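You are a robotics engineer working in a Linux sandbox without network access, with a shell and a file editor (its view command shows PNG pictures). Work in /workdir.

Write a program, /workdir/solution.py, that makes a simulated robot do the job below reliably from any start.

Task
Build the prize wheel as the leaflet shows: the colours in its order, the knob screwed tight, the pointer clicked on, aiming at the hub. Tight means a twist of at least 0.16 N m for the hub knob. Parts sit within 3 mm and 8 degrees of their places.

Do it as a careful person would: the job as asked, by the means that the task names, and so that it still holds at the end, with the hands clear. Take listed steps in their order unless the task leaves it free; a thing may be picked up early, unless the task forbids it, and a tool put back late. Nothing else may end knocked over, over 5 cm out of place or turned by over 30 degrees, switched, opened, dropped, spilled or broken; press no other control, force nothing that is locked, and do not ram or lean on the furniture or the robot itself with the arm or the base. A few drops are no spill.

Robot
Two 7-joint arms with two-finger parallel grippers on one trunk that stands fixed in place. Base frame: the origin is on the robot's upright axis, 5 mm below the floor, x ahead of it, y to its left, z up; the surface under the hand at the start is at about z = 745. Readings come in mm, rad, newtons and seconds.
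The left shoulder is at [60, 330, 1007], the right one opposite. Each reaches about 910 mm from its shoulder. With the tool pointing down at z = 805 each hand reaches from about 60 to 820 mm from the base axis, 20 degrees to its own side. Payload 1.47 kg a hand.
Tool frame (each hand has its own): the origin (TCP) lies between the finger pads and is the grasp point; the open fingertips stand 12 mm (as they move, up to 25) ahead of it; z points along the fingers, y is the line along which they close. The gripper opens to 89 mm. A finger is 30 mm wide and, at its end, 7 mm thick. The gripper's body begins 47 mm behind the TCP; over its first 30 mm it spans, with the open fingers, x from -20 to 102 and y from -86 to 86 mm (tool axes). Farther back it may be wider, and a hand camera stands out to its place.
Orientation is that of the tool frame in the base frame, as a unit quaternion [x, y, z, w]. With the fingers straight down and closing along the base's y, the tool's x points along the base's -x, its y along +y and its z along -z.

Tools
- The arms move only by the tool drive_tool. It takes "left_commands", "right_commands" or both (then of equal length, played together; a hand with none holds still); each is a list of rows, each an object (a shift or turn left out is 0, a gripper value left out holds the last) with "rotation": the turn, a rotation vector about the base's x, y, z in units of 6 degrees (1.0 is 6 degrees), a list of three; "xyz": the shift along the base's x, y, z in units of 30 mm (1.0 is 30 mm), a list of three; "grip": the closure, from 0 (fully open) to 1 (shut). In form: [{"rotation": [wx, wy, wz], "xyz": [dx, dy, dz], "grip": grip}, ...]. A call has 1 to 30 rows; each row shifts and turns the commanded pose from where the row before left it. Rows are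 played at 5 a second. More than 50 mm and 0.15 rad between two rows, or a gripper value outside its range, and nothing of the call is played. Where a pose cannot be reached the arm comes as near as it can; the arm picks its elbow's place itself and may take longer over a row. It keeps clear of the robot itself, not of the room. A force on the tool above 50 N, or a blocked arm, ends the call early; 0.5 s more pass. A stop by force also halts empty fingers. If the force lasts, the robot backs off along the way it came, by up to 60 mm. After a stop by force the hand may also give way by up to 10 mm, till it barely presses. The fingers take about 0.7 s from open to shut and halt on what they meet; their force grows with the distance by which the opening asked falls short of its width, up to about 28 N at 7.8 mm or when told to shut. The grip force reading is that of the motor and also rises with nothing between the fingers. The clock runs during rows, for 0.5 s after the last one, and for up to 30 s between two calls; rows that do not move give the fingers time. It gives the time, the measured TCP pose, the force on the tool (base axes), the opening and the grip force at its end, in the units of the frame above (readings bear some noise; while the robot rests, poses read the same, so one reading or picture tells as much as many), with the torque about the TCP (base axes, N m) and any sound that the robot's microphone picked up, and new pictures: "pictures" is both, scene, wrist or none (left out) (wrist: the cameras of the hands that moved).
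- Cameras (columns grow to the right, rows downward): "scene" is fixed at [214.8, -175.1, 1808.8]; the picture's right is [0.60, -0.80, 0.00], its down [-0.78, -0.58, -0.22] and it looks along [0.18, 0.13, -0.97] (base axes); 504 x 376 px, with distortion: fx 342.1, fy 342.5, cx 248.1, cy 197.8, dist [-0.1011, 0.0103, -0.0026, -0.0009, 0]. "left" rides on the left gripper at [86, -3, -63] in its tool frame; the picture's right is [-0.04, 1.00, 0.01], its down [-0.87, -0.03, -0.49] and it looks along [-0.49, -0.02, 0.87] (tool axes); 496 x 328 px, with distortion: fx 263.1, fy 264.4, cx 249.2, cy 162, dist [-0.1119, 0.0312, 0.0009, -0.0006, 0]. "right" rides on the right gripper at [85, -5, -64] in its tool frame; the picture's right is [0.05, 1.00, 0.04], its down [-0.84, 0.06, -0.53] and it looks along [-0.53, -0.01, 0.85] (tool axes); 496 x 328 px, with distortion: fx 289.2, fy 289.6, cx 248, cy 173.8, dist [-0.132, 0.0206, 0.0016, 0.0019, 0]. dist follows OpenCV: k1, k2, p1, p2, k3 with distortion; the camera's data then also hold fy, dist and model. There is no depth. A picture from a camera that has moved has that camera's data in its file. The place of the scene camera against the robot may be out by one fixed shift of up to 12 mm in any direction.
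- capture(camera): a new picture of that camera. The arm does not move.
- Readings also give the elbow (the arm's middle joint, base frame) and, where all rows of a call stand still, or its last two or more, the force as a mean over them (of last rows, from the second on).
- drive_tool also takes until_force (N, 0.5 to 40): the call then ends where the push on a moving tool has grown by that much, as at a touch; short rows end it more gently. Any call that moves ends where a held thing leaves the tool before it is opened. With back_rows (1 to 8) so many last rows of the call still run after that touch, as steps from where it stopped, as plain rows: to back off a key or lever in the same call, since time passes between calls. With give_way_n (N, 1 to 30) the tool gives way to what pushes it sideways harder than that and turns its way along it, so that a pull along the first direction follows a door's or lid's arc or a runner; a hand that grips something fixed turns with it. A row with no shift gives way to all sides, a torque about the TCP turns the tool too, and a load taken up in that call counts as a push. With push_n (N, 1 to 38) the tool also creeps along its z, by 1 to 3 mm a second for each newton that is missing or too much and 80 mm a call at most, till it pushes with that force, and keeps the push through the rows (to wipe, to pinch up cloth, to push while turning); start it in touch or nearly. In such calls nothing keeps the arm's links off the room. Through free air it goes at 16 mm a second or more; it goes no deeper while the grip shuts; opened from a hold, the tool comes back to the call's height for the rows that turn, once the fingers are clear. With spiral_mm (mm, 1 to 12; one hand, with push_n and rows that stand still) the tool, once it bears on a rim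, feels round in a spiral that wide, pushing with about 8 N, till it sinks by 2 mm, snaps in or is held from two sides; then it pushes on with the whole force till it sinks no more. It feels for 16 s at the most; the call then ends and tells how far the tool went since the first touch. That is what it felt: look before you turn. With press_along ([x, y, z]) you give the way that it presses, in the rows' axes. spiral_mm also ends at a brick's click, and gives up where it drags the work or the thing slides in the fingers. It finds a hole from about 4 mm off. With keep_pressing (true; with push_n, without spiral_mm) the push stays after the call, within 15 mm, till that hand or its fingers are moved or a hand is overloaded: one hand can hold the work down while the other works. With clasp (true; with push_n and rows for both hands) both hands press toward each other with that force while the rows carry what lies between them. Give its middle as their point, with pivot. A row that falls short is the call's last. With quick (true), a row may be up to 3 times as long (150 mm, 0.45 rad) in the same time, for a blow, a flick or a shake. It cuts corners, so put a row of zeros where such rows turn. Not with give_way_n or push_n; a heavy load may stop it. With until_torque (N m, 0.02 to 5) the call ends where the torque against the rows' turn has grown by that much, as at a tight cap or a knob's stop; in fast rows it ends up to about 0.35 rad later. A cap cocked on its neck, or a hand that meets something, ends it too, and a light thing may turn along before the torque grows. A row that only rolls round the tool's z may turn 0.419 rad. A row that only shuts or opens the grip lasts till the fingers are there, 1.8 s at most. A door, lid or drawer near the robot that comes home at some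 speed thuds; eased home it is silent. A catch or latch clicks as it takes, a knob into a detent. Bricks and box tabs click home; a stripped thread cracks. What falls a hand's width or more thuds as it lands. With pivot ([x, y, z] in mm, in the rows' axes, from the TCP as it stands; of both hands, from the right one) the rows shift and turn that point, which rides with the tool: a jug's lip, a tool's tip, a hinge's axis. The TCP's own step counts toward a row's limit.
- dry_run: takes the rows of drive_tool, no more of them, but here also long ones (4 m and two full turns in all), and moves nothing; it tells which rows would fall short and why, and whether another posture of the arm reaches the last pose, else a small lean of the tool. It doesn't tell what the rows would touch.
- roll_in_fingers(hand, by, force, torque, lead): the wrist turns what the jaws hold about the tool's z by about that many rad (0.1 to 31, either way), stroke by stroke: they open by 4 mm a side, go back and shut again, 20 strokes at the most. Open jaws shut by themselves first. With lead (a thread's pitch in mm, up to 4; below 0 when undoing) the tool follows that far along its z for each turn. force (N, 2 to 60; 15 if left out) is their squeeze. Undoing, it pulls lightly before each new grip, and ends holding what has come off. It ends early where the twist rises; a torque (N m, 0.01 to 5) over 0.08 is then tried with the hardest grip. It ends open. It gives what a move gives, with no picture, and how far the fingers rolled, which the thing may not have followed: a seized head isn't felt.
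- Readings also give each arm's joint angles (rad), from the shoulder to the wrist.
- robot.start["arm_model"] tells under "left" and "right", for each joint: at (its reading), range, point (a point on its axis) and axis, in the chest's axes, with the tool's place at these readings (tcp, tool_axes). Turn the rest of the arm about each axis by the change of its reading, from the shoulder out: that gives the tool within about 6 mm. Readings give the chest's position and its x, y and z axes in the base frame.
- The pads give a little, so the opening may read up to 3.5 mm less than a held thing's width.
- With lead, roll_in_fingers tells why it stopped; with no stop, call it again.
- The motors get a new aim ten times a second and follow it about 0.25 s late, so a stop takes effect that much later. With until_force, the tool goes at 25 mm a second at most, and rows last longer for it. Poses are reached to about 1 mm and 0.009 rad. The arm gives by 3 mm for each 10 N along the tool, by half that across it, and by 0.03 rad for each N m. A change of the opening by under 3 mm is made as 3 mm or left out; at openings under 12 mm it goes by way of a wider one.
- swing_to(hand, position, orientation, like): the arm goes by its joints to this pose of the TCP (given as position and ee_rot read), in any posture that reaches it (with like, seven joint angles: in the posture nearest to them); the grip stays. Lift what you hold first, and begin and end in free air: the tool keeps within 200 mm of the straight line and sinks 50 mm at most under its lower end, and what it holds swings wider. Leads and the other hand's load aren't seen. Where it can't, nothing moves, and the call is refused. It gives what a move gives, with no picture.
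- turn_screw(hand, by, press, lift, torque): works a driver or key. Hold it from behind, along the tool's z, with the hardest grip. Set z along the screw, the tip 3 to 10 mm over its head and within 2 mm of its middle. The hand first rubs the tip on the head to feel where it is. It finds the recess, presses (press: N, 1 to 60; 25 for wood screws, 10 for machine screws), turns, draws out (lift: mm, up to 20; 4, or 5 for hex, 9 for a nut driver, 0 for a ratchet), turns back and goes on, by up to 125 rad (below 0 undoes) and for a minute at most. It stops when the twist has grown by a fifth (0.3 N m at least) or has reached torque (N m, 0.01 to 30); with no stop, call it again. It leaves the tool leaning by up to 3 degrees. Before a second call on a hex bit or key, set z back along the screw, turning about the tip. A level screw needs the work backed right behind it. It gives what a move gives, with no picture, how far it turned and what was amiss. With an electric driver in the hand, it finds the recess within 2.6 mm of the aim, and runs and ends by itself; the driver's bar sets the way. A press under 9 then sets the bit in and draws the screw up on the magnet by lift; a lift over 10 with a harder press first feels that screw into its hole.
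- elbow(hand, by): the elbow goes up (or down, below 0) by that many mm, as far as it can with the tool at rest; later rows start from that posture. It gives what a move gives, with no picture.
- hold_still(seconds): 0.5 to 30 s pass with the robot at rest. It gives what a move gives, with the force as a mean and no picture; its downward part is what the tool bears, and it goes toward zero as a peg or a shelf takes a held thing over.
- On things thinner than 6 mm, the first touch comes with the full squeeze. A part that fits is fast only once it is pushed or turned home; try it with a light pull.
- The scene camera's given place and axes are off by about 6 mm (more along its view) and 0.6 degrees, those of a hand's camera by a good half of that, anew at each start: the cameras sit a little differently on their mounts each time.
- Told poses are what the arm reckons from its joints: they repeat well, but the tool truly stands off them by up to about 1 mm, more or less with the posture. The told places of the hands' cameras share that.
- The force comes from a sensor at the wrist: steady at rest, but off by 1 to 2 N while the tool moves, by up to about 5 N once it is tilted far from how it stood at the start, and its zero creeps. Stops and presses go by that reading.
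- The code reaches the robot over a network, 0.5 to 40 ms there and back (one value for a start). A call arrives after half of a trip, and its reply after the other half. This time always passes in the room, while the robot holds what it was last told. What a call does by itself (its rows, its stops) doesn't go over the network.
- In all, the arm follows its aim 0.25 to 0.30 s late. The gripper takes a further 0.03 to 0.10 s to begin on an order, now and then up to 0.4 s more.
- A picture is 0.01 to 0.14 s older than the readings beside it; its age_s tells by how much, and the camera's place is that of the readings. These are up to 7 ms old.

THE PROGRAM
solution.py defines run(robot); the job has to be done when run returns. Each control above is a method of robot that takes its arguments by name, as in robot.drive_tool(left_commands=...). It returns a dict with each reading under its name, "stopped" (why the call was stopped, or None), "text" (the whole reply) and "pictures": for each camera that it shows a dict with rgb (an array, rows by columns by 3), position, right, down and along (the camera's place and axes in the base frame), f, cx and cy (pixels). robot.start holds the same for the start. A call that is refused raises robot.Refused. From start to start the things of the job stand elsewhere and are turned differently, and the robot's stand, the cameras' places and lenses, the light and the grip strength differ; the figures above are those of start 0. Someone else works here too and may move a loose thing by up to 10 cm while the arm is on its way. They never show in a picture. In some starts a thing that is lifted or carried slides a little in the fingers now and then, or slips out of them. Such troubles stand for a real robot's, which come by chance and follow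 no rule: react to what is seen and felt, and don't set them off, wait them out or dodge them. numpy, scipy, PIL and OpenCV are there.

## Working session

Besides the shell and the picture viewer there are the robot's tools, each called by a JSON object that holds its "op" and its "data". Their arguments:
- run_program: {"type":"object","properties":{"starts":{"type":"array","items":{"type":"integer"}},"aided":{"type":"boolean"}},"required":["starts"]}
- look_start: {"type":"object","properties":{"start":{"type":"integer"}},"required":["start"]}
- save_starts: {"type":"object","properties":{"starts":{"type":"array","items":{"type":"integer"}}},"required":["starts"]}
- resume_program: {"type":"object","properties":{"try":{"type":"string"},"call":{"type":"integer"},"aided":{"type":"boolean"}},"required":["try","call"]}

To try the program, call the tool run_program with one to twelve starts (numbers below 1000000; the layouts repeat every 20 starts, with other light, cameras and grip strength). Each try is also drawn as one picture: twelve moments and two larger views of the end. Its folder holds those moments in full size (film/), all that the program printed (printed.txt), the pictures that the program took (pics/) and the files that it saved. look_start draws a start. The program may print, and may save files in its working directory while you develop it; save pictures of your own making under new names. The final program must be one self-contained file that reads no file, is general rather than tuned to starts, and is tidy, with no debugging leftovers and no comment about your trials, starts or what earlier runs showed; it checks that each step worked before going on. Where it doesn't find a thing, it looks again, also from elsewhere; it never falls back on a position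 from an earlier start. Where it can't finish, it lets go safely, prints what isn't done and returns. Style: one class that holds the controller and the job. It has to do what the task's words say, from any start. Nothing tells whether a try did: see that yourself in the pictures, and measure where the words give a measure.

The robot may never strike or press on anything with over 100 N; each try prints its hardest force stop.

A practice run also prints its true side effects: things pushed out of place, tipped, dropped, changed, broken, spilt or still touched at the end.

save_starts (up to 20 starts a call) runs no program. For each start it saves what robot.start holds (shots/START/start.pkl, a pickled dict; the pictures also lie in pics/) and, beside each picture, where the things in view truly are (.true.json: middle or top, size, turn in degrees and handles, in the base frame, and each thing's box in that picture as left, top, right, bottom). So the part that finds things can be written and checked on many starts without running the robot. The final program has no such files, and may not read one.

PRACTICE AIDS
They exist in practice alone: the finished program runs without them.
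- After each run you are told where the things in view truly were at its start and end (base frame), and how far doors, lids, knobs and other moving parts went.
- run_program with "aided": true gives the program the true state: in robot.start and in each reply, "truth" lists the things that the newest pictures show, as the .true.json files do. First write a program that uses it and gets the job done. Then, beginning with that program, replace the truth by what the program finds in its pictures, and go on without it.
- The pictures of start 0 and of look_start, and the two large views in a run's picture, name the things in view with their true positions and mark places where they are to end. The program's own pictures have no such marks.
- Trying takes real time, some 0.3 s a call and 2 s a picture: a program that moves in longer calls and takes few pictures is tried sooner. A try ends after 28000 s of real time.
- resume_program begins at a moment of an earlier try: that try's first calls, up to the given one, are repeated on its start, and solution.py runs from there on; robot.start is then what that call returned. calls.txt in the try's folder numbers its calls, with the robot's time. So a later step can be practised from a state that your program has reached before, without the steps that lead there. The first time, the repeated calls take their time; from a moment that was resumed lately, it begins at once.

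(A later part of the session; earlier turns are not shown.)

```bash
cd /workdir && wc -l src/*.py && cat build.sh && cat py
```

```text
  271 src/00_head.py
  152 src/10_move.py
   69 src/20_sight.py
  127 src/30_fit.py
   97 src/40_spot.py
  262 src/50_look.py
  531 src/60_wheel.py
    4 src/99_run.py
 1513 total
#!/bin/bash
cd /workdir; cat src/*.py "$@" > solution.py; python3 -m pyflakes solution.py 2>/dev/null | grep -v "redefinition" | head; python3 -c "import ast;ast.parse(open('solution.py').read())"; cat src/*.py > dev/sol.py
#!/bin/bash
cd /workdir; PYTHONPATH=/workdir/dev:$PYTHONPATH OMP_NUM_THREADS=1 OPENBLAS_NUM_THREADS=1 exec python3 "$@"
```

```bash
cd /workdir && cat src/00_head.py src/10_move.py
```

```text
"""Builds the prize wheel in the leaflet's order: ring, disc, knob, six wedges, pointer.

Parts are found in the hand cameras' pictures and located by fitting their edges. Lengths are in
mm, angles in rad, and poses are 4 x 4 matrices in the base frame.
"""
from contextlib import suppress
from itertools import product
from types import SimpleNamespace as Record

import cv2
import numpy as np
from numpy import radians
from numpy.linalg import inv, norm
from scipy.optimize import linear_sum_assignment
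from scipy.spatial import ConvexHull
from scipy.spatial.transform import Rotation

SIDE = {"left": 1, "right": -1}
OTHER = {"left": "right", "right": "left"}
UP = np.array([0.0, 0.0, 1.0])
FULL_OPENING, PLAY, FINGERTIP_EDGE = 89.0, 14.0, 4.0
MAP_PITCH = 1.5
CAMERA_SLACK, ARM_SLACK, EDGE_SLACK = (3.0, 3.0, 5.0, 0.005, 0.005, 0.005), 0.2, 1.0
WRIST_BACK, WRIST_ASIDE, WRIST_REACH, WRIST_TRAVEL = 247.0, 76.0, 648.0, 500.0
PARK_POSTURE, JOINT_END = [0.3, -0.52, -0.5, 2.3, -0.25, 1.31, -1.48], 2.85


def frame(at=(0, 0, 0), turn=(0, 0, 0)):
    pose = np.eye(4)
    pose[:3, :3] = Rotation.from_rotvec(turn).as_matrix()
    pose[:3, 3] = at
    return pose


def spin(angle):
    return frame(turn=(0, 0, angle))


def raised(pose, height):
    return frame(height * UP) @ pose


def carry(pose, points):
    return np.asarray(points) @ pose[:3, :3].T + pose[:3, 3]


def steps_of(pose):
    """The shift and the rotation vector of a pose."""
    return np.r_[pose[:3, 3], Rotation.from_matrix(pose[:3, :3]).as_rotvec()]


def steps_between(pose, other):
    return np.r_[(other - pose)[:3, 3], steps_of(other @ inv(pose))[3:]]


def nudged(pose, shift=(0, 0, 0), turn=(0, 0, 0)):
    """A pose shifted, and turned about its own origin, along the outer axes."""
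    return frame(pose[:3, 3] + shift, turn) @ frame(-pose[:3, 3]) @ pose


def arc(pose, pivot, angle):
    """Poses on the way as a pose turns about the upright axis through another's origin."""
    return [frame(pivot[:3, 3], turn * UP) @ frame(-pivot[:3, 3]) @ pose for turn in np.linspace(0, angle, 7)[1:]]


def wrap(angle, period=2 * np.pi):
    return (angle + period / 2) % period - period / 2


def all_round(count):
    return np.arange(count) * 2 * np.pi / count


def bearing(vector):
    return np.arctan2(vector[1], vector[0])


def unit(vector):
    return vector / max(norm(vector), 1e-9)


def tipping(axis):
    """The shortest rotation vector that takes the vertical to an axis."""
    return unit(np.cross(UP, axis)) * np.arccos(np.clip(axis[2], -1, 1))


def tilt_of(pose):
    return np.arccos(np.clip(pose[2, 2], -1, 1))


def quarter_turns(pose):
    """0 for a part that stands upright, 1 for one on its side, 2 for one on its head."""
    return round(tilt_of(pose) / radians(95))


def nearest_rest(name, pose):
    """The way of lying into which a part settles from a pose."""
    return min(RESTS.get(name, ROLLS[:1]), key=lambda rest: tilt_of(rest @ inv(pose)))


def yaw_of(pose):
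    return bearing(Rotation.from_rotvec(-tipping(pose[:3, 2])).apply(pose[:3, 0].copy()))


def lathe(profile, at=(0, 0), sides=32):
    """Corners of a turned solid whose profile is a list of (radius, height)."""
    return np.array([[at[0] + r * np.cos(a), at[1] + r * np.sin(a), z] for r, z in profile for a in all_round(sides)])


def prism(outline, low, high):
    return np.array([[x, y, z] for x, y in outline for z in (low, high)], float)


def block(xs, ys, zs):
    return np.array(list(product(xs, ys, zs)), float)


def lattice(ranges, gap):
    return block(*(np.linspace(low, high, 2 + int((high - low) / gap)) for low, high in ranges))


def fingertip(opening):
    """How far the fingertips stand ahead of the TCP; they swing on a 55 mm link."""
    return np.sqrt(55.0 ** 2 - (opening / 2 - 9.0) ** 2) - 30.0


def sample(image, pixels):
    pixels = pixels.astype(np.float32)
    return cv2.remap(image, pixels[..., 0], pixels[..., 1], cv2.INTER_LINEAR, borderMode=cv2.BORDER_REPLICATE)


def tint_of(rgb, light=1.0):
    level = np.log(np.asarray(rgb, np.float32) + 8)
    red, green, blue = np.moveaxis(level, -1, 0)
    return np.stack([red - green, green - blue, level.max(-1) - np.log(light + 8)], -1)


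def kind_of(name):
    return "wedge" if name in COLOURS else name


def hand_for(name):
    return "right" if name in COLOURS else "left"


def peaks(score, floor, width):
    """Rows and columns of the local maxima above a floor."""
    score = score.astype(np.float32)
    return np.argwhere((score > floor) & (score == cv2.dilate(score, np.ones((width, width), np.uint8))))


def pocket(index, size=1.0):
    """A wedge's pose in the disc's frame; the pockets count clockwise."""
    return spin(-index * np.pi / 3) @ frame(size * np.array([0, PEG_OUT, POCKET_FLOOR]))


def make_grip(hold, depth, width, lean=0.0, spare=3.0):
    """A grip down the z of a frame, with the fingertips some depth past its origin; they may stop short by spare."""
    pose = hold @ FINGERS_DOWN @ frame((depth - fingertip(width)) * UP)
    return Record(pose=pose, middle=hold[:3, 3], width=width, lean=lean, spare=spare)


def make_body(kind, pose, slack, held=False):
    """A part to be fitted; slack is how far it may shift and turn. A held part's pose is in the tool frame."""
    return Record(kind=kind, pose=pose, guess=pose, slack=np.array(slack, float), held=held, score=0.0, seen=0)


def place_of(body, view):
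    return view.tool @ body.pose if body.held else body.pose


FINGERS_DOWN = frame(turn=(0, np.pi, 0))
HAND_BODY = np.concatenate([lattice(ranges, 40) for ranges in (
    ((-22, 22), (-58, 58), (-80, -47)), ((20, 112), (-45, 45), (-125, -47)), ((-50, 50), (-55, 55), (-250, -80)))])

# The kit at its nominal size. Each part's origin is at its foot, on the axis by which it is gripped.
# The stand's post and a wedge's rim lie along +y, the pointer's tip along -y.
BASE_TOP, RING_HEIGHT, KNOB_SEAT = 17.2, 11.9, 61.0
POCKET_FLOOR, PEG_OUT, POST_OUT, POINTER_SEAT = 4.5, 72.0, 109.6, 44.6
THREAD_PITCH, KNOB_TORQUE, CLICK_FORCE, PRESS_LIMIT = 1.25, 0.21, 35.0, 42.0
SEAT_TOLERANCE, TURN_TOLERANCE, ATTEMPTS = 3.0, radians(6), 6
WEDGE_OUTLINE = ([(82.6 * np.sin(a), 82.6 * np.cos(a) - 70.9) for a in np.linspace(-0.501, 0.501, 13)]
                 + [(7.9, -53.5), (-7.9, -53.5)])
WEDGE_FACE = lattice(((-12, 12), (-40, -8), (9, 9)), 4)
KIT = {
    "stand": dict(
        solids=[lathe([(70.0, 0.7), (70.3, 11.3), (64.5, 17.4)], sides=96),
                block((-13.3, 13.3), (60, 122.4), (3.0, 10.0)),
                lathe([(4.8, 17.4), (4.8, 60.4)], sides=16),
                lathe([(3.9, 60.4), (3.9, 71.0), (2.9, 72.6)], sides=16),
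                lathe([(7.8, 10.8), (7.8, 43.9)], (0, POST_OUT), 24),
                lathe([(3.6, 43.9), (3.6, 55.3), (2.7, 56.2)], (0, POST_OUT), 16)], gap=3.0),
    "disc": dict(
        solids=[lathe([(88.8, 1.9), (88.8, 9.8)], sides=96), lathe([(15.7, POCKET_FLOOR), (15.4, 31.0)])]
        + [carry(spin(k * np.pi / 3), block((15, 84.5), (-1.4, 1.4), (POCKET_FLOOR, 10.6))) for k in range(6)],
        rims=[lathe([(5.2, 31.0)], sides=16), lathe([(84.8, 9.8)], sides=96)], gap=4.0),
    "ring": dict(solids=[lathe([(16.2, -0.5), (16.0, 11.0)])], rims=[lathe([(5.8, 11.0)], sides=16)]),
    "knob": dict(solids=[lathe([(14.6, 0.2), (14.6, 13.6), (13.9, 15.6), (12.1, 17.8), (8.0, 20.5), (3.0, 21.9)])],
                 rims=[lathe([(4.3, -0.1)], sides=16)]),
    "pointer": dict(solids=[lathe([(8.6, -0.2), (8.6, 16.8)]), prism([(-6.5, -6), (6.5, -6), (0, -29.0)], 5.7, 13.2)],
                    rims=[lathe([(3.9, -0.2)], sides=16)]),
    "wedge": dict(solids=[prism(WEDGE_OUTLINE, 0.5, 9.1), lathe([(5.7, 9.1), (5.7, 25.9), (4.8, 26.9)], sides=16)]),
}
PERIOD = {"disc": np.pi / 3, "ring": 1e-6, "knob": 1e-6}
# The middle of a part's plain face as its place along y and its radius, and the height of that middle.
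CORE_HEIGHT = 8.5
CORE = {"stand": (0, 45), "disc": (0, 65), "ring": (0, 13), "knob": (0, 8), "pointer": (-2, 4), "wedge": (-17, 20)}

# A part's width where it is gripped, the lowest that the fingertips may come, and the top of that hold.
HOLD = {"ring": (32.7, 1.8, 11.0), "disc": (31.0, 13.5, 30.0), "knob": (29.0, 4.5, 14.5),
        "pointer": (17.3, 3.0, 16.8), "wedge": (11.7, 11.3, 25.9)}
# The cost above which a grip serves only to fetch a part to a better place.
CRAMPED = 30.0
# How far above its place a part first meets the wheel.
ENTRY = {"ring": 55.5, "disc": 43.5, "knob": 11.5, "pointer": 12.0, "wedge": 9.0}
# The ring is let go just over the stand's base, and slides down the rest.
RING_SLIDE = 5.5
POINTER_LENGTH, POINTER_MIDDLE = 37.6, (0, -10.2, 9.0)
# The ways in which the small parts can lie: upright, on their side, or on their head.
ROLLS = [frame(turn=(0, turn, 0)) for turn in all_round(4)]
RESTS = {"ring": ROLLS[:2], "knob": ROLLS[:3],
         "pointer": [frame(turn=(0.307 * abs(roll[0, 2]), 0, 0)) @ roll for roll in ROLLS]}
FLIP = raised(ROLLS[2], 2 * CORE_HEIGHT)
LOOKS_ALIKE = {"knob": [FLIP], "pointer": [FLIP], "disc": [spin(radians(20)), spin(radians(40))]}
# A wedge's plate is nearly a regular triangle, which covers the same place in six ways.
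PLATE_MIDDLE = frame((0, -17.5, 4.8))
PLATE_TWINS = [spin(turn) @ roll @ inv(PLATE_MIDDLE) for turn in all_round(3) for roll in ROLLS[::2]]

# The logarithms of red over green, green over blue and brightness over the picture's, with their spreads.
TINTS = {
    "red": ((1.0, 0.35, 0.1), (0.10, 0.20, 0.18)), "orange": ((0.67, 0.85, 0.2), (0.09, 0.28, 0.18)),
    "yellow": ((0.36, 1.25, 0.15), (0.08, 0.30, 0.18)), "green": ((-0.38, 0.68, -0.3), (0.11, 0.12, 0.18)),
    "blue": ((-0.18, -0.26, -0.35), (0.12, 0.12, 0.18)), "purple": ((0.52, -0.31, -0.25), (0.10, 0.12, 0.18)),
    "stand": ((-0.34, 0.28, -0.6), (0.12, 0.12, 0.2)), "disc": ((0.18, 0.2, 0.12), (0.08, 0.09, 0.18)),
    "ring": ((0.28, 0.75, 0.1), (0.13, 0.22, 0.4)), "knob": ((0.2, 0.19, -1.05), (0.10, 0.12, 0.22)),
    "pointer": ((0.95, -0.17, 0.15), (0.15, 0.12, 0.25)),
}
COLOURS = list(TINTS)[:6]

# The leaflet leans back on an easel, whose origin is at the middle of its front foot.
EASEL = [(x, y, z) for y in (-212, 212) for x, z in ((0, 0), (153, 265), (195, 0))]
LEAFLET_GAP = 12.0
SHEET = frame(turn=(0, radians(-60), 0)) @ spin(-np.pi / 2)


class PrizeWheelJob:
    """The robot's controller, its sight and the job."""

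    def __init__(self, robot):
        self.robot = robot
        self.now = robot.start
        self.shoulder = {hand: np.add(self.now["chest position"], (60, 330 * side, 0)) for hand, side in SIDE.items()}
        self.aim = {hand: self.tool(hand) for hand in SIDE}
        self.shapes = {kind: self.make_shape(**build) for kind, build in KIT.items()}
        self.camera_error = {hand: np.eye(4) for hand in SIDE}
        self.mounts = {hand: [] for hand in SIDE}
        self.size, self.size_slack = 1.04, 0.05
        self.board = 752.0
        self.leaflet = None
        self.order = []
        self.tints = {name: np.array(middle) for name, (middle, _) in TINTS.items()}
        self.leads = {name: [] for name in TINTS}
        self.poses = {}
        self.held = {}
        self.vacated = {kind: [] for kind in KIT}
        self.ledge = np.zeros(3)
        self.blocked = []
        self.unloaded = np.zeros(3)
        self.clicked = False
        self.built = ["stand"]

    # ------------------------------------------------------------------ moving

    def tool(self, hand):
        return frame(self.now[hand + "_position"], Rotation.from_quat(self.now[hand + "_ee_rot"]).as_rotvec())

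    def opening(self, hand):
        return self.now[hand + "_grip_width"]

    def wrist_room(self, hand, pose):
        """The reach that is left at a tool pose, and how far the last joint then is from its ends."""
        out = pose[:3, 3] - WRIST_BACK * pose[:3, 2] - self.shoulder[hand]
        x, y, along = out @ pose[:3, :3]
        return WRIST_REACH - np.hypot(np.hypot(x, y) - WRIST_ASIDE, along), abs(np.arctan2(y, -x))

    def in_reach(self, hand, pose):
        reach, turn = self.wrist_room(hand, pose)
        return 6 < reach < WRIST_TRAVEL and turn > radians(18) and tilt_of(pose @ FINGERS_DOWN) < radians(58)

    def strain(self, hand, pose):
        """How awkward a tool pose is for the arm."""
        reach, turn = self.wrist_room(hand, pose)
        return (tilt_of(pose @ FINGERS_DOWN) ** 2 + max(0, 0.8 - turn) + max(0, 20 - reach) / 40
                + max(0, reach + 90 - WRIST_TRAVEL) / 150)

    def coordinates(self, hand, pose=None):
        """Position, lean and yaw of a tool pose or of the present aim, wound the way the last joint allows."""
        pose, last_joint = (self.aim[hand], self.now[hand + "_joint angles"][6]) if pose is None else (pose, 0.0)
        upright = pose @ FINGERS_DOWN
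        lean, yaw = tipping(upright[:3, 2]), yaw_of(upright)
        x, y, _ = (pose[:3, 3] - self.shoulder[hand]) @ upright[:3, :3]
        heading = bearing(pose[:3, 3] - self.shoulder[hand])
        middle = heading + wrap(yaw + np.arctan2(y, x) - heading) + SIDE[hand] * (np.pi + last_joint)
        return np.r_[pose[:3, 3], lean, middle + wrap(yaw - middle)]

    def path(self, hand, goals, step):
        """Tool poses in even steps from the present aim through the goals."""
        poses, here = [self.aim[hand]], self.coordinates(hand)
        for goal in goals:
            there = self.coordinates(hand, goal)
            way = there - here
            count = int(max(norm(way[:3]) / step, (norm(way[3:6]) + abs(way[6])) / 0.145) + 0.9999)
            for here in np.linspace(here, there, count + 1)[1:]:
                poses.append(frame(here[:3], here[3:6]) @ spin(here[6]) @ FINGERS_DOWN)
        return poses

    def play(self, hand, rows, **options):
        """Plays rows on one hand; false where the robot stopped them."""
        for first in range(0, len(rows), 30):
            self.now = self.robot.drive_tool(**{hand + "_commands": rows[first:first + 30]}, **options)
            self.clicked |= "heard: snap" in self.now["text"]
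            if self.now["stopped"]:
                return False
        return True

    def move(self, hand, *goals, step=45.0, opening=None, **options):
        """Moves the tool through the goals in straight lines; true where it arrived."""
        poses = self.path(hand, goals, step)
        steps = map(steps_between, poses, poses[1:] + poses[-1:])
        rows = [{"xyz": (step[:3] / 30).tolist(), "rotation": (step[3:] / radians(6)).tolist()} for step in steps]
        if opening is not None:
            rows[0]["grip"] = float(np.clip(1 - opening / FULL_OPENING, 0, 1))
        played = self.play(hand, rows, **options)
        miss = steps_of(inv(goals[-1]) @ self.tool(hand))
        arrived = played and norm(miss[:3]) < 3 and norm(miss[3:]) < radians(1.5)
        self.aim[hand] = goals[-1] @ frame(0.4 * miss[:3], 0.4 * miss[3:]) if arrived else self.tool(hand)
        return arrived

    def shift(self, hand, step):
        """Shifts the aim, whether or not the tool can follow."""
        played = self.play(hand, [{"xyz": (step / 30).tolist()}])
        self.aim[hand] = frame(step) @ self.aim[hand] if played else self.tool(hand)

    def settle(self, hand, goal, within=0.45):
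        """Nudges the tool until its fingertips read to be at a goal in free air, and notes the force there."""
        for _ in range(7):
            miss = inv(goal) @ self.tool(hand)
            aside, turn = norm(carry(miss, (0, 0, 22))[:2]), norm(steps_of(miss)[3:])
            if aside < within and abs(miss[2, 3]) < 1.5 and turn < 0.009:
                break
            self.reach(hand, goal, step=15.0)
        self.unloaded = self.now[hand + "_force"]

    def reach(self, hand, *goals, **options):
        if not self.move(hand, *goals, **options):
            raise RuntimeError(f"the {hand} hand did not arrive ({self.now['stopped'] or 'out of reach'})")

    def set_opening(self, hand, opening):
        self.play(hand, [{"grip": float(np.clip(1 - opening / FULL_OPENING, 0, 1))}])

    def hand_points(self, pose, opening):
        fingers = [lattice(ranges, 14) for ranges in self.finger_blocks(opening, 0)]
        return carry(pose, np.concatenate(fingers + [HAND_BODY]))

    @staticmethod
    def gap_to(planes, points):
        return min((points @ solid[:, :3].T + solid[:, 3]).max(1).min(initial=99) for solid in planes)

    def clear_of_leaflet(self, points):
        return self.leaflet is None or self.gap_to(self.leaflet.planes, points) > LEAFLET_GAP

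    def gap_to_parts(self, points, but=None):
        gaps = [99.0]
        for name, pose in self.poses.items():
            shape, local = self.shapes[kind_of(name)], carry(inv(pose), points) / self.size
            local = local[((local > shape.corners.min(0) - 15) & (local < shape.corners.max(0) + 15)).all(1)]
            if name != but and len(local):
                gaps.append(self.gap_to(shape.planes, local))
        return min(gaps)

    def route(self, hand, goal, hang=30.0):
        """Way points up, over the parts and past the leaflet to above a goal; hang sticks out below the TCP."""
        tops = [self.corners_of(name, pose)[:, 2].max() for name, pose in self.poses.items()]
        here, level = self.aim[hand], max([self.board + 84 * self.size, *tops]) + 12 + hang
        way = steps_between(here, goal)
        if norm(way[:2]) < 25 and norm(way[3:]) < 0.2 and goal[2, 3] < level:
            return [here]
        start, end = (raised(pose, max(0, level - pose[2, 3])) for pose in (here, goal))
        outline = self.hand_points(np.eye(4), self.opening(hand))
        detours = [[frame((-back, 0, 0)) @ pose for pose in (start, end) if back] for back in (0, 50, 100, 160, 240)]
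        detour = min(detours, key=lambda poses: sum(not self.clear_of_leaflet(carry(pose, outline))
                                                    for pose in self.path(hand, [start, *poses, end], 40)))
        return [start, *detour, end]

    def travel(self, hand, goal, hang=30.0, **options):
        """Takes a hand as near to a goal as it gets, feeling its way down, while the other one keeps away."""
        self.park(OTHER[hand])
        arrived = self.move(hand, *self.route(hand, goal, hang), **options)
        wound_up = np.abs(self.now[hand + "_joint angles"][:5:2]).max() > JOINT_END
        if not self.now["stopped"] and (wound_up or not arrived):
            self.unwind(hand)
            self.move(hand, *self.route(hand, goal, hang))
        if not self.now["stopped"] and norm((goal - self.aim[hand])[:3, 3]) > 3:
            self.move(hand, goal, step=15, until_force=8)
        if self.now["stopped"]:
            raise RuntimeError(f"the {hand} hand was held up ({self.now['stopped']})")

    def park(self, hand):
        side = SIDE[hand]
        home = frame((390, 440 * side, self.board + 270)) @ spin(side * radians(100)) @ FINGERS_DOWN
        if norm((home - self.tool(hand))[:3, 3]) > 20:
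            self.move(hand, *self.route(hand, home))

    def unwind(self, hand):
        """Parks an arm with its elbow up, from where its joints have most room."""
        self.park(hand)
        self.now = self.robot.elbow(hand=hand, by=200)
        if np.abs(np.subtract(self.now[hand + "_joint angles"], PARK_POSTURE)).max() > 1.5:
            with suppress(self.robot.Refused):
                self.now = self.robot.swing_to(hand=hand, position=self.now[hand + "_position"],
                                               orientation=self.now[hand + "_ee_rot"], like=PARK_POSTURE)
        self.aim[hand] = self.tool(hand)
```

```bash
cd /workdir && cat src/20_sight.py src/30_fit.py src/40_spot.py
```

```text
    # ------------------------------------------------------------------ cameras

    def capture(self, hand):
        return self.make_view(hand, self.robot.capture(camera=hand)["pictures"][hand])

    def make_view(self, hand, picture):
        axes = Rotation.from_matrix(np.array([picture["right"], picture["down"], picture["along"]]).T)
        told = frame(picture["position"], axes.as_rotvec())
        self.mounts[hand].append(steps_of(inv(self.tool(hand)) @ told))
        view = Record(hand=hand, told=told, tool=self.tool(hand), opening=self.opening(hand),
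                      focal=np.array([picture["f"], picture.get("fy", picture["f"])]),
                      centre=np.array([picture["cx"], picture["cy"]]),
                      distortion=np.array(picture.get("dist", np.zeros(5)), float), rgb=picture["rgb"],
                      smooth=cv2.GaussianBlur(picture["rgb"].astype(np.float32), (0, 0), 0.6))
        view.free, view.light = self.open_sight(view), np.percentile(view.rgb.max(2), 70)
        return view

    def mount(self, hand):
        """The hand camera's pose in the tool frame."""
        mean = np.mean(self.mounts[hand], axis=0)
        return frame(mean[:3], mean[3:]) @ self.camera_error[hand]

    def eye(self, view):
        return view.told @ self.camera_error[view.hand]

    @staticmethod
    def lens(view, points):
        """Pixels of points that are given in the camera's frame."""
        depth = np.maximum(points[..., 2], 1.0)
        x, y = points[..., 0] / depth, points[..., 1] / depth
        k1, k2, p1, p2, k3 = view.distortion
        r = x * x + y * y
        gain = 1 + r * (k1 + r * (k2 + r * k3))
        bent = np.stack([x * gain + 2 * p1 * x * y + p2 * (r + 2 * x * x),
                         y * gain + p1 * (r + 2 * y * y) + 2 * p2 * x * y], -1)
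        return np.where((r < 2.4)[..., None], bent * view.focal + view.centre, -99.0)

    def project(self, view, points):
        return self.lens(view, carry(inv(self.eye(view)), points))

    @staticmethod
    def in_frame(view, pixels, border=3):
        return ((pixels > border) & (pixels < np.array(view.rgb.shape[1::-1]) - 1 - border)).all(-1)

    @staticmethod
    def finger_blocks(opening, margin):
        """Each finger's thin end, its thicker root and its links as ranges of the tool's x, y and z."""
        tip, inner = fingertip(opening), opening / 2
        parts = [(9.0, 7.0, tip - 8, tip), (15.0, 7.0, tip - 22, tip - 6), (15.0, 15.0, tip - 48, tip - 20),
                 (17.0, 41.0, tip - 80, tip - 46)]
        return [((-wide - margin, wide + margin), sorted((side * (inner - margin), side * (inner + thick + margin))),
                 (back - margin, front + margin)) for side in (1, -1) for wide, thick, back, front in parts]

    def open_sight(self, view, margin=2.0):
        """A mask of the pixels that the hand's own fingers leave free."""
        mask = np.ones(view.rgb.shape[:2], np.uint8)
        for ranges in self.finger_blocks(view.opening, margin):
            pixels = self.project(view, carry(view.tool, block(*ranges)))
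            pixels = pixels[(pixels != -99).all(1)]
            if len(pixels) > 2:
                cv2.fillConvexPoly(mask, cv2.convexHull(np.round(pixels).astype(np.int32)), 0)
        return mask

    def flatten(self, view, plane, xs, ys):
        """The picture as it falls on a grid in a plane's x and y, and where it is valid."""
        pixels = self.project(view, carry(plane, np.stack([*np.meshgrid(xs, ys), np.zeros((len(ys), len(xs)))], -1)))
        valid = self.in_frame(view, pixels, 1) & (sample(self.open_sight(view, 5.0), pixels) > 0)
        return sample(view.rgb.astype(np.float32), pixels), valid

    # ------------------------------------------------------------------ fitting edges

    @staticmethod
    def make_shape(solids, rims=(), gap=2.0):
        """Points along a part's edges with the faces that meet there, and its solids' planes."""
        rows, planes = [], []

        def add_edge(start, end, face, other_face, sharp):
            count = max(1, round(norm(end - start) / gap))
            for share in (np.arange(count) + 0.5) / count:
                rows.append(np.r_[start + share * (end - start), (end - start) / count, face, other_face, sharp])

        for corners in solids:
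            hull = ConvexHull(corners)
            planes.append(np.unique(hull.equations.round(6), axis=0))
            for facet, neighbours in enumerate(hull.neighbors):
                for corner, neighbour in enumerate(neighbours):
                    face, other_face = hull.equations[[facet, neighbour], :3]
                    if neighbour > facet and face @ other_face < 1 - 1e-6:
                        ends = corners[np.delete(hull.simplices[facet], corner)]
                        add_edge(*ends, face, other_face, face @ other_face < 0.85)
        for rim in rims:
            for start, end in zip(rim, np.roll(rim, -1, 0)):
                add_edge(start, end, *[np.sign(start[2]) * UP] * 2, True)
        rows, corners = np.array(rows), np.concatenate(solids)
        return Record(at=rows[:, :3], along=rows[:, 3:6], face=rows[:, 6:9], other_face=rows[:, 9:12],
                      sharp=rows[:, 12] > 0, planes=planes, corners=corners, radius=norm(corners[:, :2], axis=1).max())

    @staticmethod
    def hidden(planes, points, eye, grow=-0.15):
        """Which points are hidden from the eye by convex solids."""
        covered = np.zeros(len(points), bool)
        for solid in planes:
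            here = points @ solid[:, :3].T + solid[:, 3] - grow
            change = here - (solid[:, :3] @ eye + solid[:, 3] - grow)
            share = here / np.where(abs(change) < 1e-9, 1e-9, change)
            entry = np.where(change >= 0, share, 0).max(1, initial=0)
            covered |= entry < np.where(change < 0, share, 1).min(1, initial=1)
        return covered

    def visible_edges(self, body, view, others):
        """The indices of a body's edge points that a view shows."""
        shape, pose, eye = self.shapes[body.kind], place_of(body, view), self.eye(view)[:3, 3]
        toward = carry(inv(pose), eye) / self.size - shape.at
        front, other_front = (shape.face * toward).sum(1) > 0, (shape.other_face * toward).sum(1) > 0
        index = np.flatnonzero((front ^ other_front) | (front & shape.sharp))
        pixels = self.project(view, carry(pose, self.size * shape.at[index]))
        index = index[self.in_frame(view, pixels) & (sample(view.free, pixels[None])[0] > 0)]
        for other in others:
            back = inv(place_of(other, view))
            points = carry(back @ pose, self.size * shape.at[index]) / self.size
            index = index[~self.hidden(self.shapes[other.kind].planes, points, carry(back, eye) / self.size)]
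        return index

    def measure_edges(self, body, view, index, reach):
        """Seeks the picture's edge across each edge point, up to reach pixels away.

        For a wedge, edges that border on its own colour go first: the pocket's lie close beside them.
        """
        shape, seen = self.shapes[body.kind], inv(self.eye(view)) @ place_of(body, view)
        points = carry(seen, self.size * shape.at[index])
        pixels = self.lens(view, points)
        slopes = np.stack([(self.lens(view, points + 0.01 * axis) - pixels) / 0.01 for axis in np.eye(3)], -1)
        along = np.einsum("nij,nj->ni", slopes, shape.along[index] @ seen[:3, :3].T)
        length = norm(along, axis=1) + 1e-9
        along /= length[:, None]
        across = along[:, ::-1] * (1, -1)
        steps = np.arange(-reach - 2, reach + 2.1, 0.5)
        line = pixels[:, None] + steps[:, None] * across[:, None]
        profile = sum(sample(view.smooth, line + shift * along[:, None]) for shift in (-1.5, 0, 1.5)) / 3
        slope = norm(profile[:, 4:-2] - profile[:, 2:-4], axis=2)
        before, middle, after, steps = slope[:, :-2], slope[:, 1:-1], slope[:, 2:], steps[4:-4]
        appeal = ((middle >= before) & (middle > after)) * np.sqrt(middle) * np.exp(-(steps / reach) ** 2)
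        if body.kind == "wedge":
            face = sample(view.smooth, self.lens(view, carry(seen, self.size * WEDGE_FACE))[None])[0]
            gap = norm((tint_of(profile) - tint_of(np.median(face, axis=0))) / (0.2, 0.2, 0.4), axis=2)
            appeal *= 0.1 + np.exp(-0.5 * np.minimum(gap[:, :-8], gap[:, 8:]) ** 2)
        best = np.arange(len(index)), appeal.argmax(1)
        before, middle, after = before[best], middle[best], after[best]
        strength = np.clip((middle - 2.5) / 5, 0, 1) * (appeal[best] > 0)
        offset = steps[best[1]] + 0.25 * (before - after) / np.minimum(before - 2 * middle + after, -1e-6)
        return Record(points=points, pull=np.einsum("ni,nij->nj", across, slopes), strength=strength,
                      offset=np.where(strength > 0, offset, 0), share=np.minimum(length / 3, 1))

    def fit(self, bodies, views, reach=8.0, behind=(), calibrate=False):
        """Moves the bodies until their edges lie on those of the pictures, and rates each from 0 to 1.

        The unknowns are the camera's error, the kit's size, each view's shift and each body's pose.
        """
        hand, size, first = views[0].hand, self.size, 7 + 3 * len(views)
        slack = np.r_[np.r_[CAMERA_SLACK, self.size_slack] * (1 if calibrate else 1e-5),
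                      [ARM_SLACK] * 3 * len(views), np.concatenate([body.slack for body in bodies])]
        shown = {}
        for turn, reach in enumerate(np.r_[np.geomspace(reach, 2, 3 + int(4 * np.log2(reach / 2))), 2]):
            off_guess = np.r_[steps_of(self.camera_error[hand]) * calibrate, self.size - size, np.zeros(3 * len(views)),
                              np.concatenate([steps_between(body.guess, body.pose) for body in bodies])]
            normal, pull = np.diag(slack ** -2), -off_guess / slack ** 2
            for b, body in enumerate(bodies):
                matched = body.seen = 0
                for v, view in enumerate(views):
                    if turn % 3 == 0:
                        shown[b, v] = self.visible_edges(body, view, [*bodies, *behind])
                    if len(shown[b, v]) < 4:
                        continue
                    edges = self.measure_edges(body, view, shown[b, v], reach)
                    axes = (inv(view.tool if body.held else np.eye(4)) @ self.eye(view))[:3, :3]
                    arms = self.shapes[body.kind].at[shown[b, v]] @ body.pose[:3, :3].T
                    push = edges.pull @ axes.T
                    rows = np.zeros((len(arms), len(slack)))
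                    rows[:, :7] = np.c_[-edges.pull, np.cross(edges.pull, edges.points), (push * arms).sum(1)]
                    rows[:, 7 + 3 * v:10 + 3 * v] = push * (not body.held)
                    rows[:, first + 6 * b:first + 6 * b + 6] = np.c_[push, self.size * np.cross(arms, push)]
                    weight = edges.share * edges.strength / (1 + (edges.offset / (0.35 * reach)) ** 2)
                    weight *= min(1, 150 / edges.share.sum()) / EDGE_SLACK ** 2
                    normal += rows.T @ (rows * weight[:, None])
                    pull += rows.T @ (weight * edges.offset)
                    matched += edges.share @ (edges.strength * np.exp(-0.5 * edges.offset ** 2))
                    body.seen += edges.share.sum()
                body.score = matched / (body.seen + 3)
            change = np.linalg.solve(normal, pull)
            if calibrate:
                self.camera_error[hand] = self.camera_error[hand] @ frame(change[:3], change[3:6])
                self.size += change[6]
            for body, step in zip(bodies, change[first:].reshape(-1, 6)):
                body.pose = nudged(body.pose, step[:3], step[3:])
        return bodies[0]

    # ------------------------------------------------------------------ spotting parts

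    def ground_map(self, view, height):
        """A view flattened on a level plane, with its edges as complex numbers of doubled direction."""
        eye = self.eye(view)
        middle = eye[:2, 3] + eye[:2, 2] * (height - eye[2, 3]) / eye[2, 2]
        span = np.arange(-1, 1, MAP_PITCH / np.clip(1.1 * (eye[2, 3] - height), 240, 390))
        xs, ys = middle[:, None] + MAP_PITCH * (np.arange(len(span)) - len(span) / 2)
        image, valid = self.flatten(view, frame(height * UP), xs, ys)
        soft = cv2.GaussianBlur(image, (0, 0), 0.8).astype(np.uint8)
        dx, dy = (cv2.Sobel(soft, cv2.CV_32F, *order) for order in ((1, 0), (0, 1)))
        doubled = ((dx + 1j * dy) ** 2).sum(-1)
        strength = np.clip(np.sqrt(abs(doubled)) / 50, 0, 1) * (cv2.Canny(soft, 14, 22, L2gradient=True) > 0)
        strength *= cv2.erode(valid.astype(np.uint8), np.ones((3, 3), np.uint8))
        at = np.dstack([*np.meshgrid(xs, ys), np.full(valid.shape, height)]).astype(np.float32)
        return Record(at=at, rgb=soft, valid=valid, edges=strength * doubled / (abs(doubled) + 1e-6),
                      eye=eye[:3, 3], light=view.light, matches={})

    def match_outline(self, ground, kind):
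        """For each cell, how well the part's outline fits there, at which turn, and the tint of its core."""
        shape, (core_y, core_radius) = self.shapes[kind], CORE[kind]
        low = shape.sharp & (abs(shape.along[:, 2]) < 0.01) & (shape.at[:, 2] < BASE_TOP)
        points = (shape.at[low, :2] @ (1, 1j) - 1j * core_y) * self.size / MAP_PITCH
        normals = shape.along[low, :2] @ (1j, -1)
        blur, half = 1.0 + 0.035 * abs(points).mean(), int(abs(points).max()) + 2
        field = cv2.GaussianBlur(np.dstack([ground.edges.real, ground.edges.imag]).astype(np.float32), (0, 0), blur)
        field *= 3.2 * blur / np.maximum(1, 3.2 * blur * norm(field, axis=2, keepdims=True))
        field = cv2.copyMakeBorder(field, half, half, half, half, cv2.BORDER_CONSTANT)
        best, best_turn = np.zeros((2, *ground.valid.shape), np.float32)
        for turn in np.arange(0, PERIOD.get(kind, 2 * np.pi), 3 * blur / half):
            cells = points * np.exp(1j * turn) + (half + 0.5) * (1 + 1j)
            stencil = np.zeros((2 * half + 1, 2 * half + 1), np.complex64)
            np.add.at(stencil, (cells.imag.astype(int), cells.real.astype(int)),
                      (normals * np.exp(1j * turn)) ** 2 / abs(normals) / abs(normals).sum())
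            score = cv2.matchTemplate(field, np.dstack([stencil.real, stencil.imag]), cv2.TM_CCORR)
            best_turn[score > best] = turn
            best = np.maximum(best, score)
        core = cv2.medianBlur(ground.rgb, 2 * round(core_radius / MAP_PITCH) + 1)
        return best * ground.valid, best_turn, tint_of(core, ground.light)

    def tint_gap(self, tint, name):
        return norm((tint - self.tints[name]) / TINTS[name][1], axis=-1)

    def core_of(self, name, pose):
        return carry(pose, self.size * np.array([0, CORE[kind_of(name)][0], CORE_HEIGHT]))

    def corners_of(self, name, pose):
        return carry(pose, self.size * self.shapes[kind_of(name)].corners)

    def behind_leaflet(self, points, eye):
        return self.hidden(self.leaflet.planes if self.leaflet else [], points, eye)

    def spot(self, name, grounds):
        """Places where the maps show the part, the likeliest first, but for those of its lookalikes."""
        kind, found = kind_of(name), []
        for ground in grounds:
            if (kind, self.size) not in ground.matches:
                ground.matches = {(kind, self.size): self.match_outline(ground, kind)}
            outline, turns, tints = ground.matches[kind, self.size]
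            score = outline - 0.025 * self.tint_gap(tints, name) ** 2
            for cell in map(tuple, peaks(score, 0.25, 21)):
                at, tint = ground.at[cell].astype(float), tints[cell].astype(float)
                if not self.behind_leaflet(at[None], ground.eye).any():
                    pose = frame(at, turns[cell] * UP) @ frame(-self.core_of(name, np.eye(4)))
                    found.append(Record(at=at, pose=pose, score=score[cell], tint=tint, eye=ground.eye))
        for other in {"wedge": COLOURS, "ring": ["disc"]}.get(kind, []):
            if other != name and other in self.poses:
                found = [seen for seen in found if norm((seen.at - self.core_of(other, self.poses[other]))[:2]) > 32]
        return self.distinct(found)

    def match_colour(self, name, point, views):
        """Poses near a point, in any attitude, in which a wedge's plate covers its colour in all the views."""
        masks, random = [], np.random.default_rng(0)
        for view in views:
            gaps = [self.tint_gap(tint_of(view.smooth, view.light), colour) for colour in (name, *COLOURS)]
            masks.append(np.float32(np.exp(-(gaps[0] / 4) ** 2) * (np.argmin(gaps, axis=0) == 0)))
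        outline = self.size * carry(inv(PLATE_MIDDLE), KIT["wedge"]["solids"][0][::3])
        probes = np.concatenate([outline * (scale, scale, 1) for scale in (0.4, 0.85, 1.25)])
        weights = np.repeat((0.5, 0.5, -0.7), len(outline)) / len(outline) / len(views)
        at = point + random.uniform(-1, 1, (30000, 3)) * (130, 130, 45)
        turns = Rotation.from_quat(random.normal(size=(len(at), 4)))
        for spread, kept in ((1, 600), (0.6, 300), (0.3, 200), (0.15, 100), (0, 4)):
            points = at[:, None] + probes @ turns.inv().as_matrix()
            scores = sum(sample(mask, self.project(view, points)) @ weights for mask, view in zip(masks, views))
            best = np.argsort(-scores)[:kept].repeat(30 if spread else 1)
            at = at[best] + random.normal(0, 8 * spread, (len(best), 3))
            turns = Rotation.from_rotvec(random.normal(0, spread / 2, (len(best), 3))) * turns[best]
        return list(map(frame, at, turns.as_rotvec())) if scores.max() > 0.25 else []

    @staticmethod
    def distinct(sightings):
        kept = []
        for seen in sorted(sightings, key=lambda seen: -seen.score):
            if all(norm((seen.at - other.at)[:2]) > 32 for other in kept):
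                kept.append(seen)
        return kept
```

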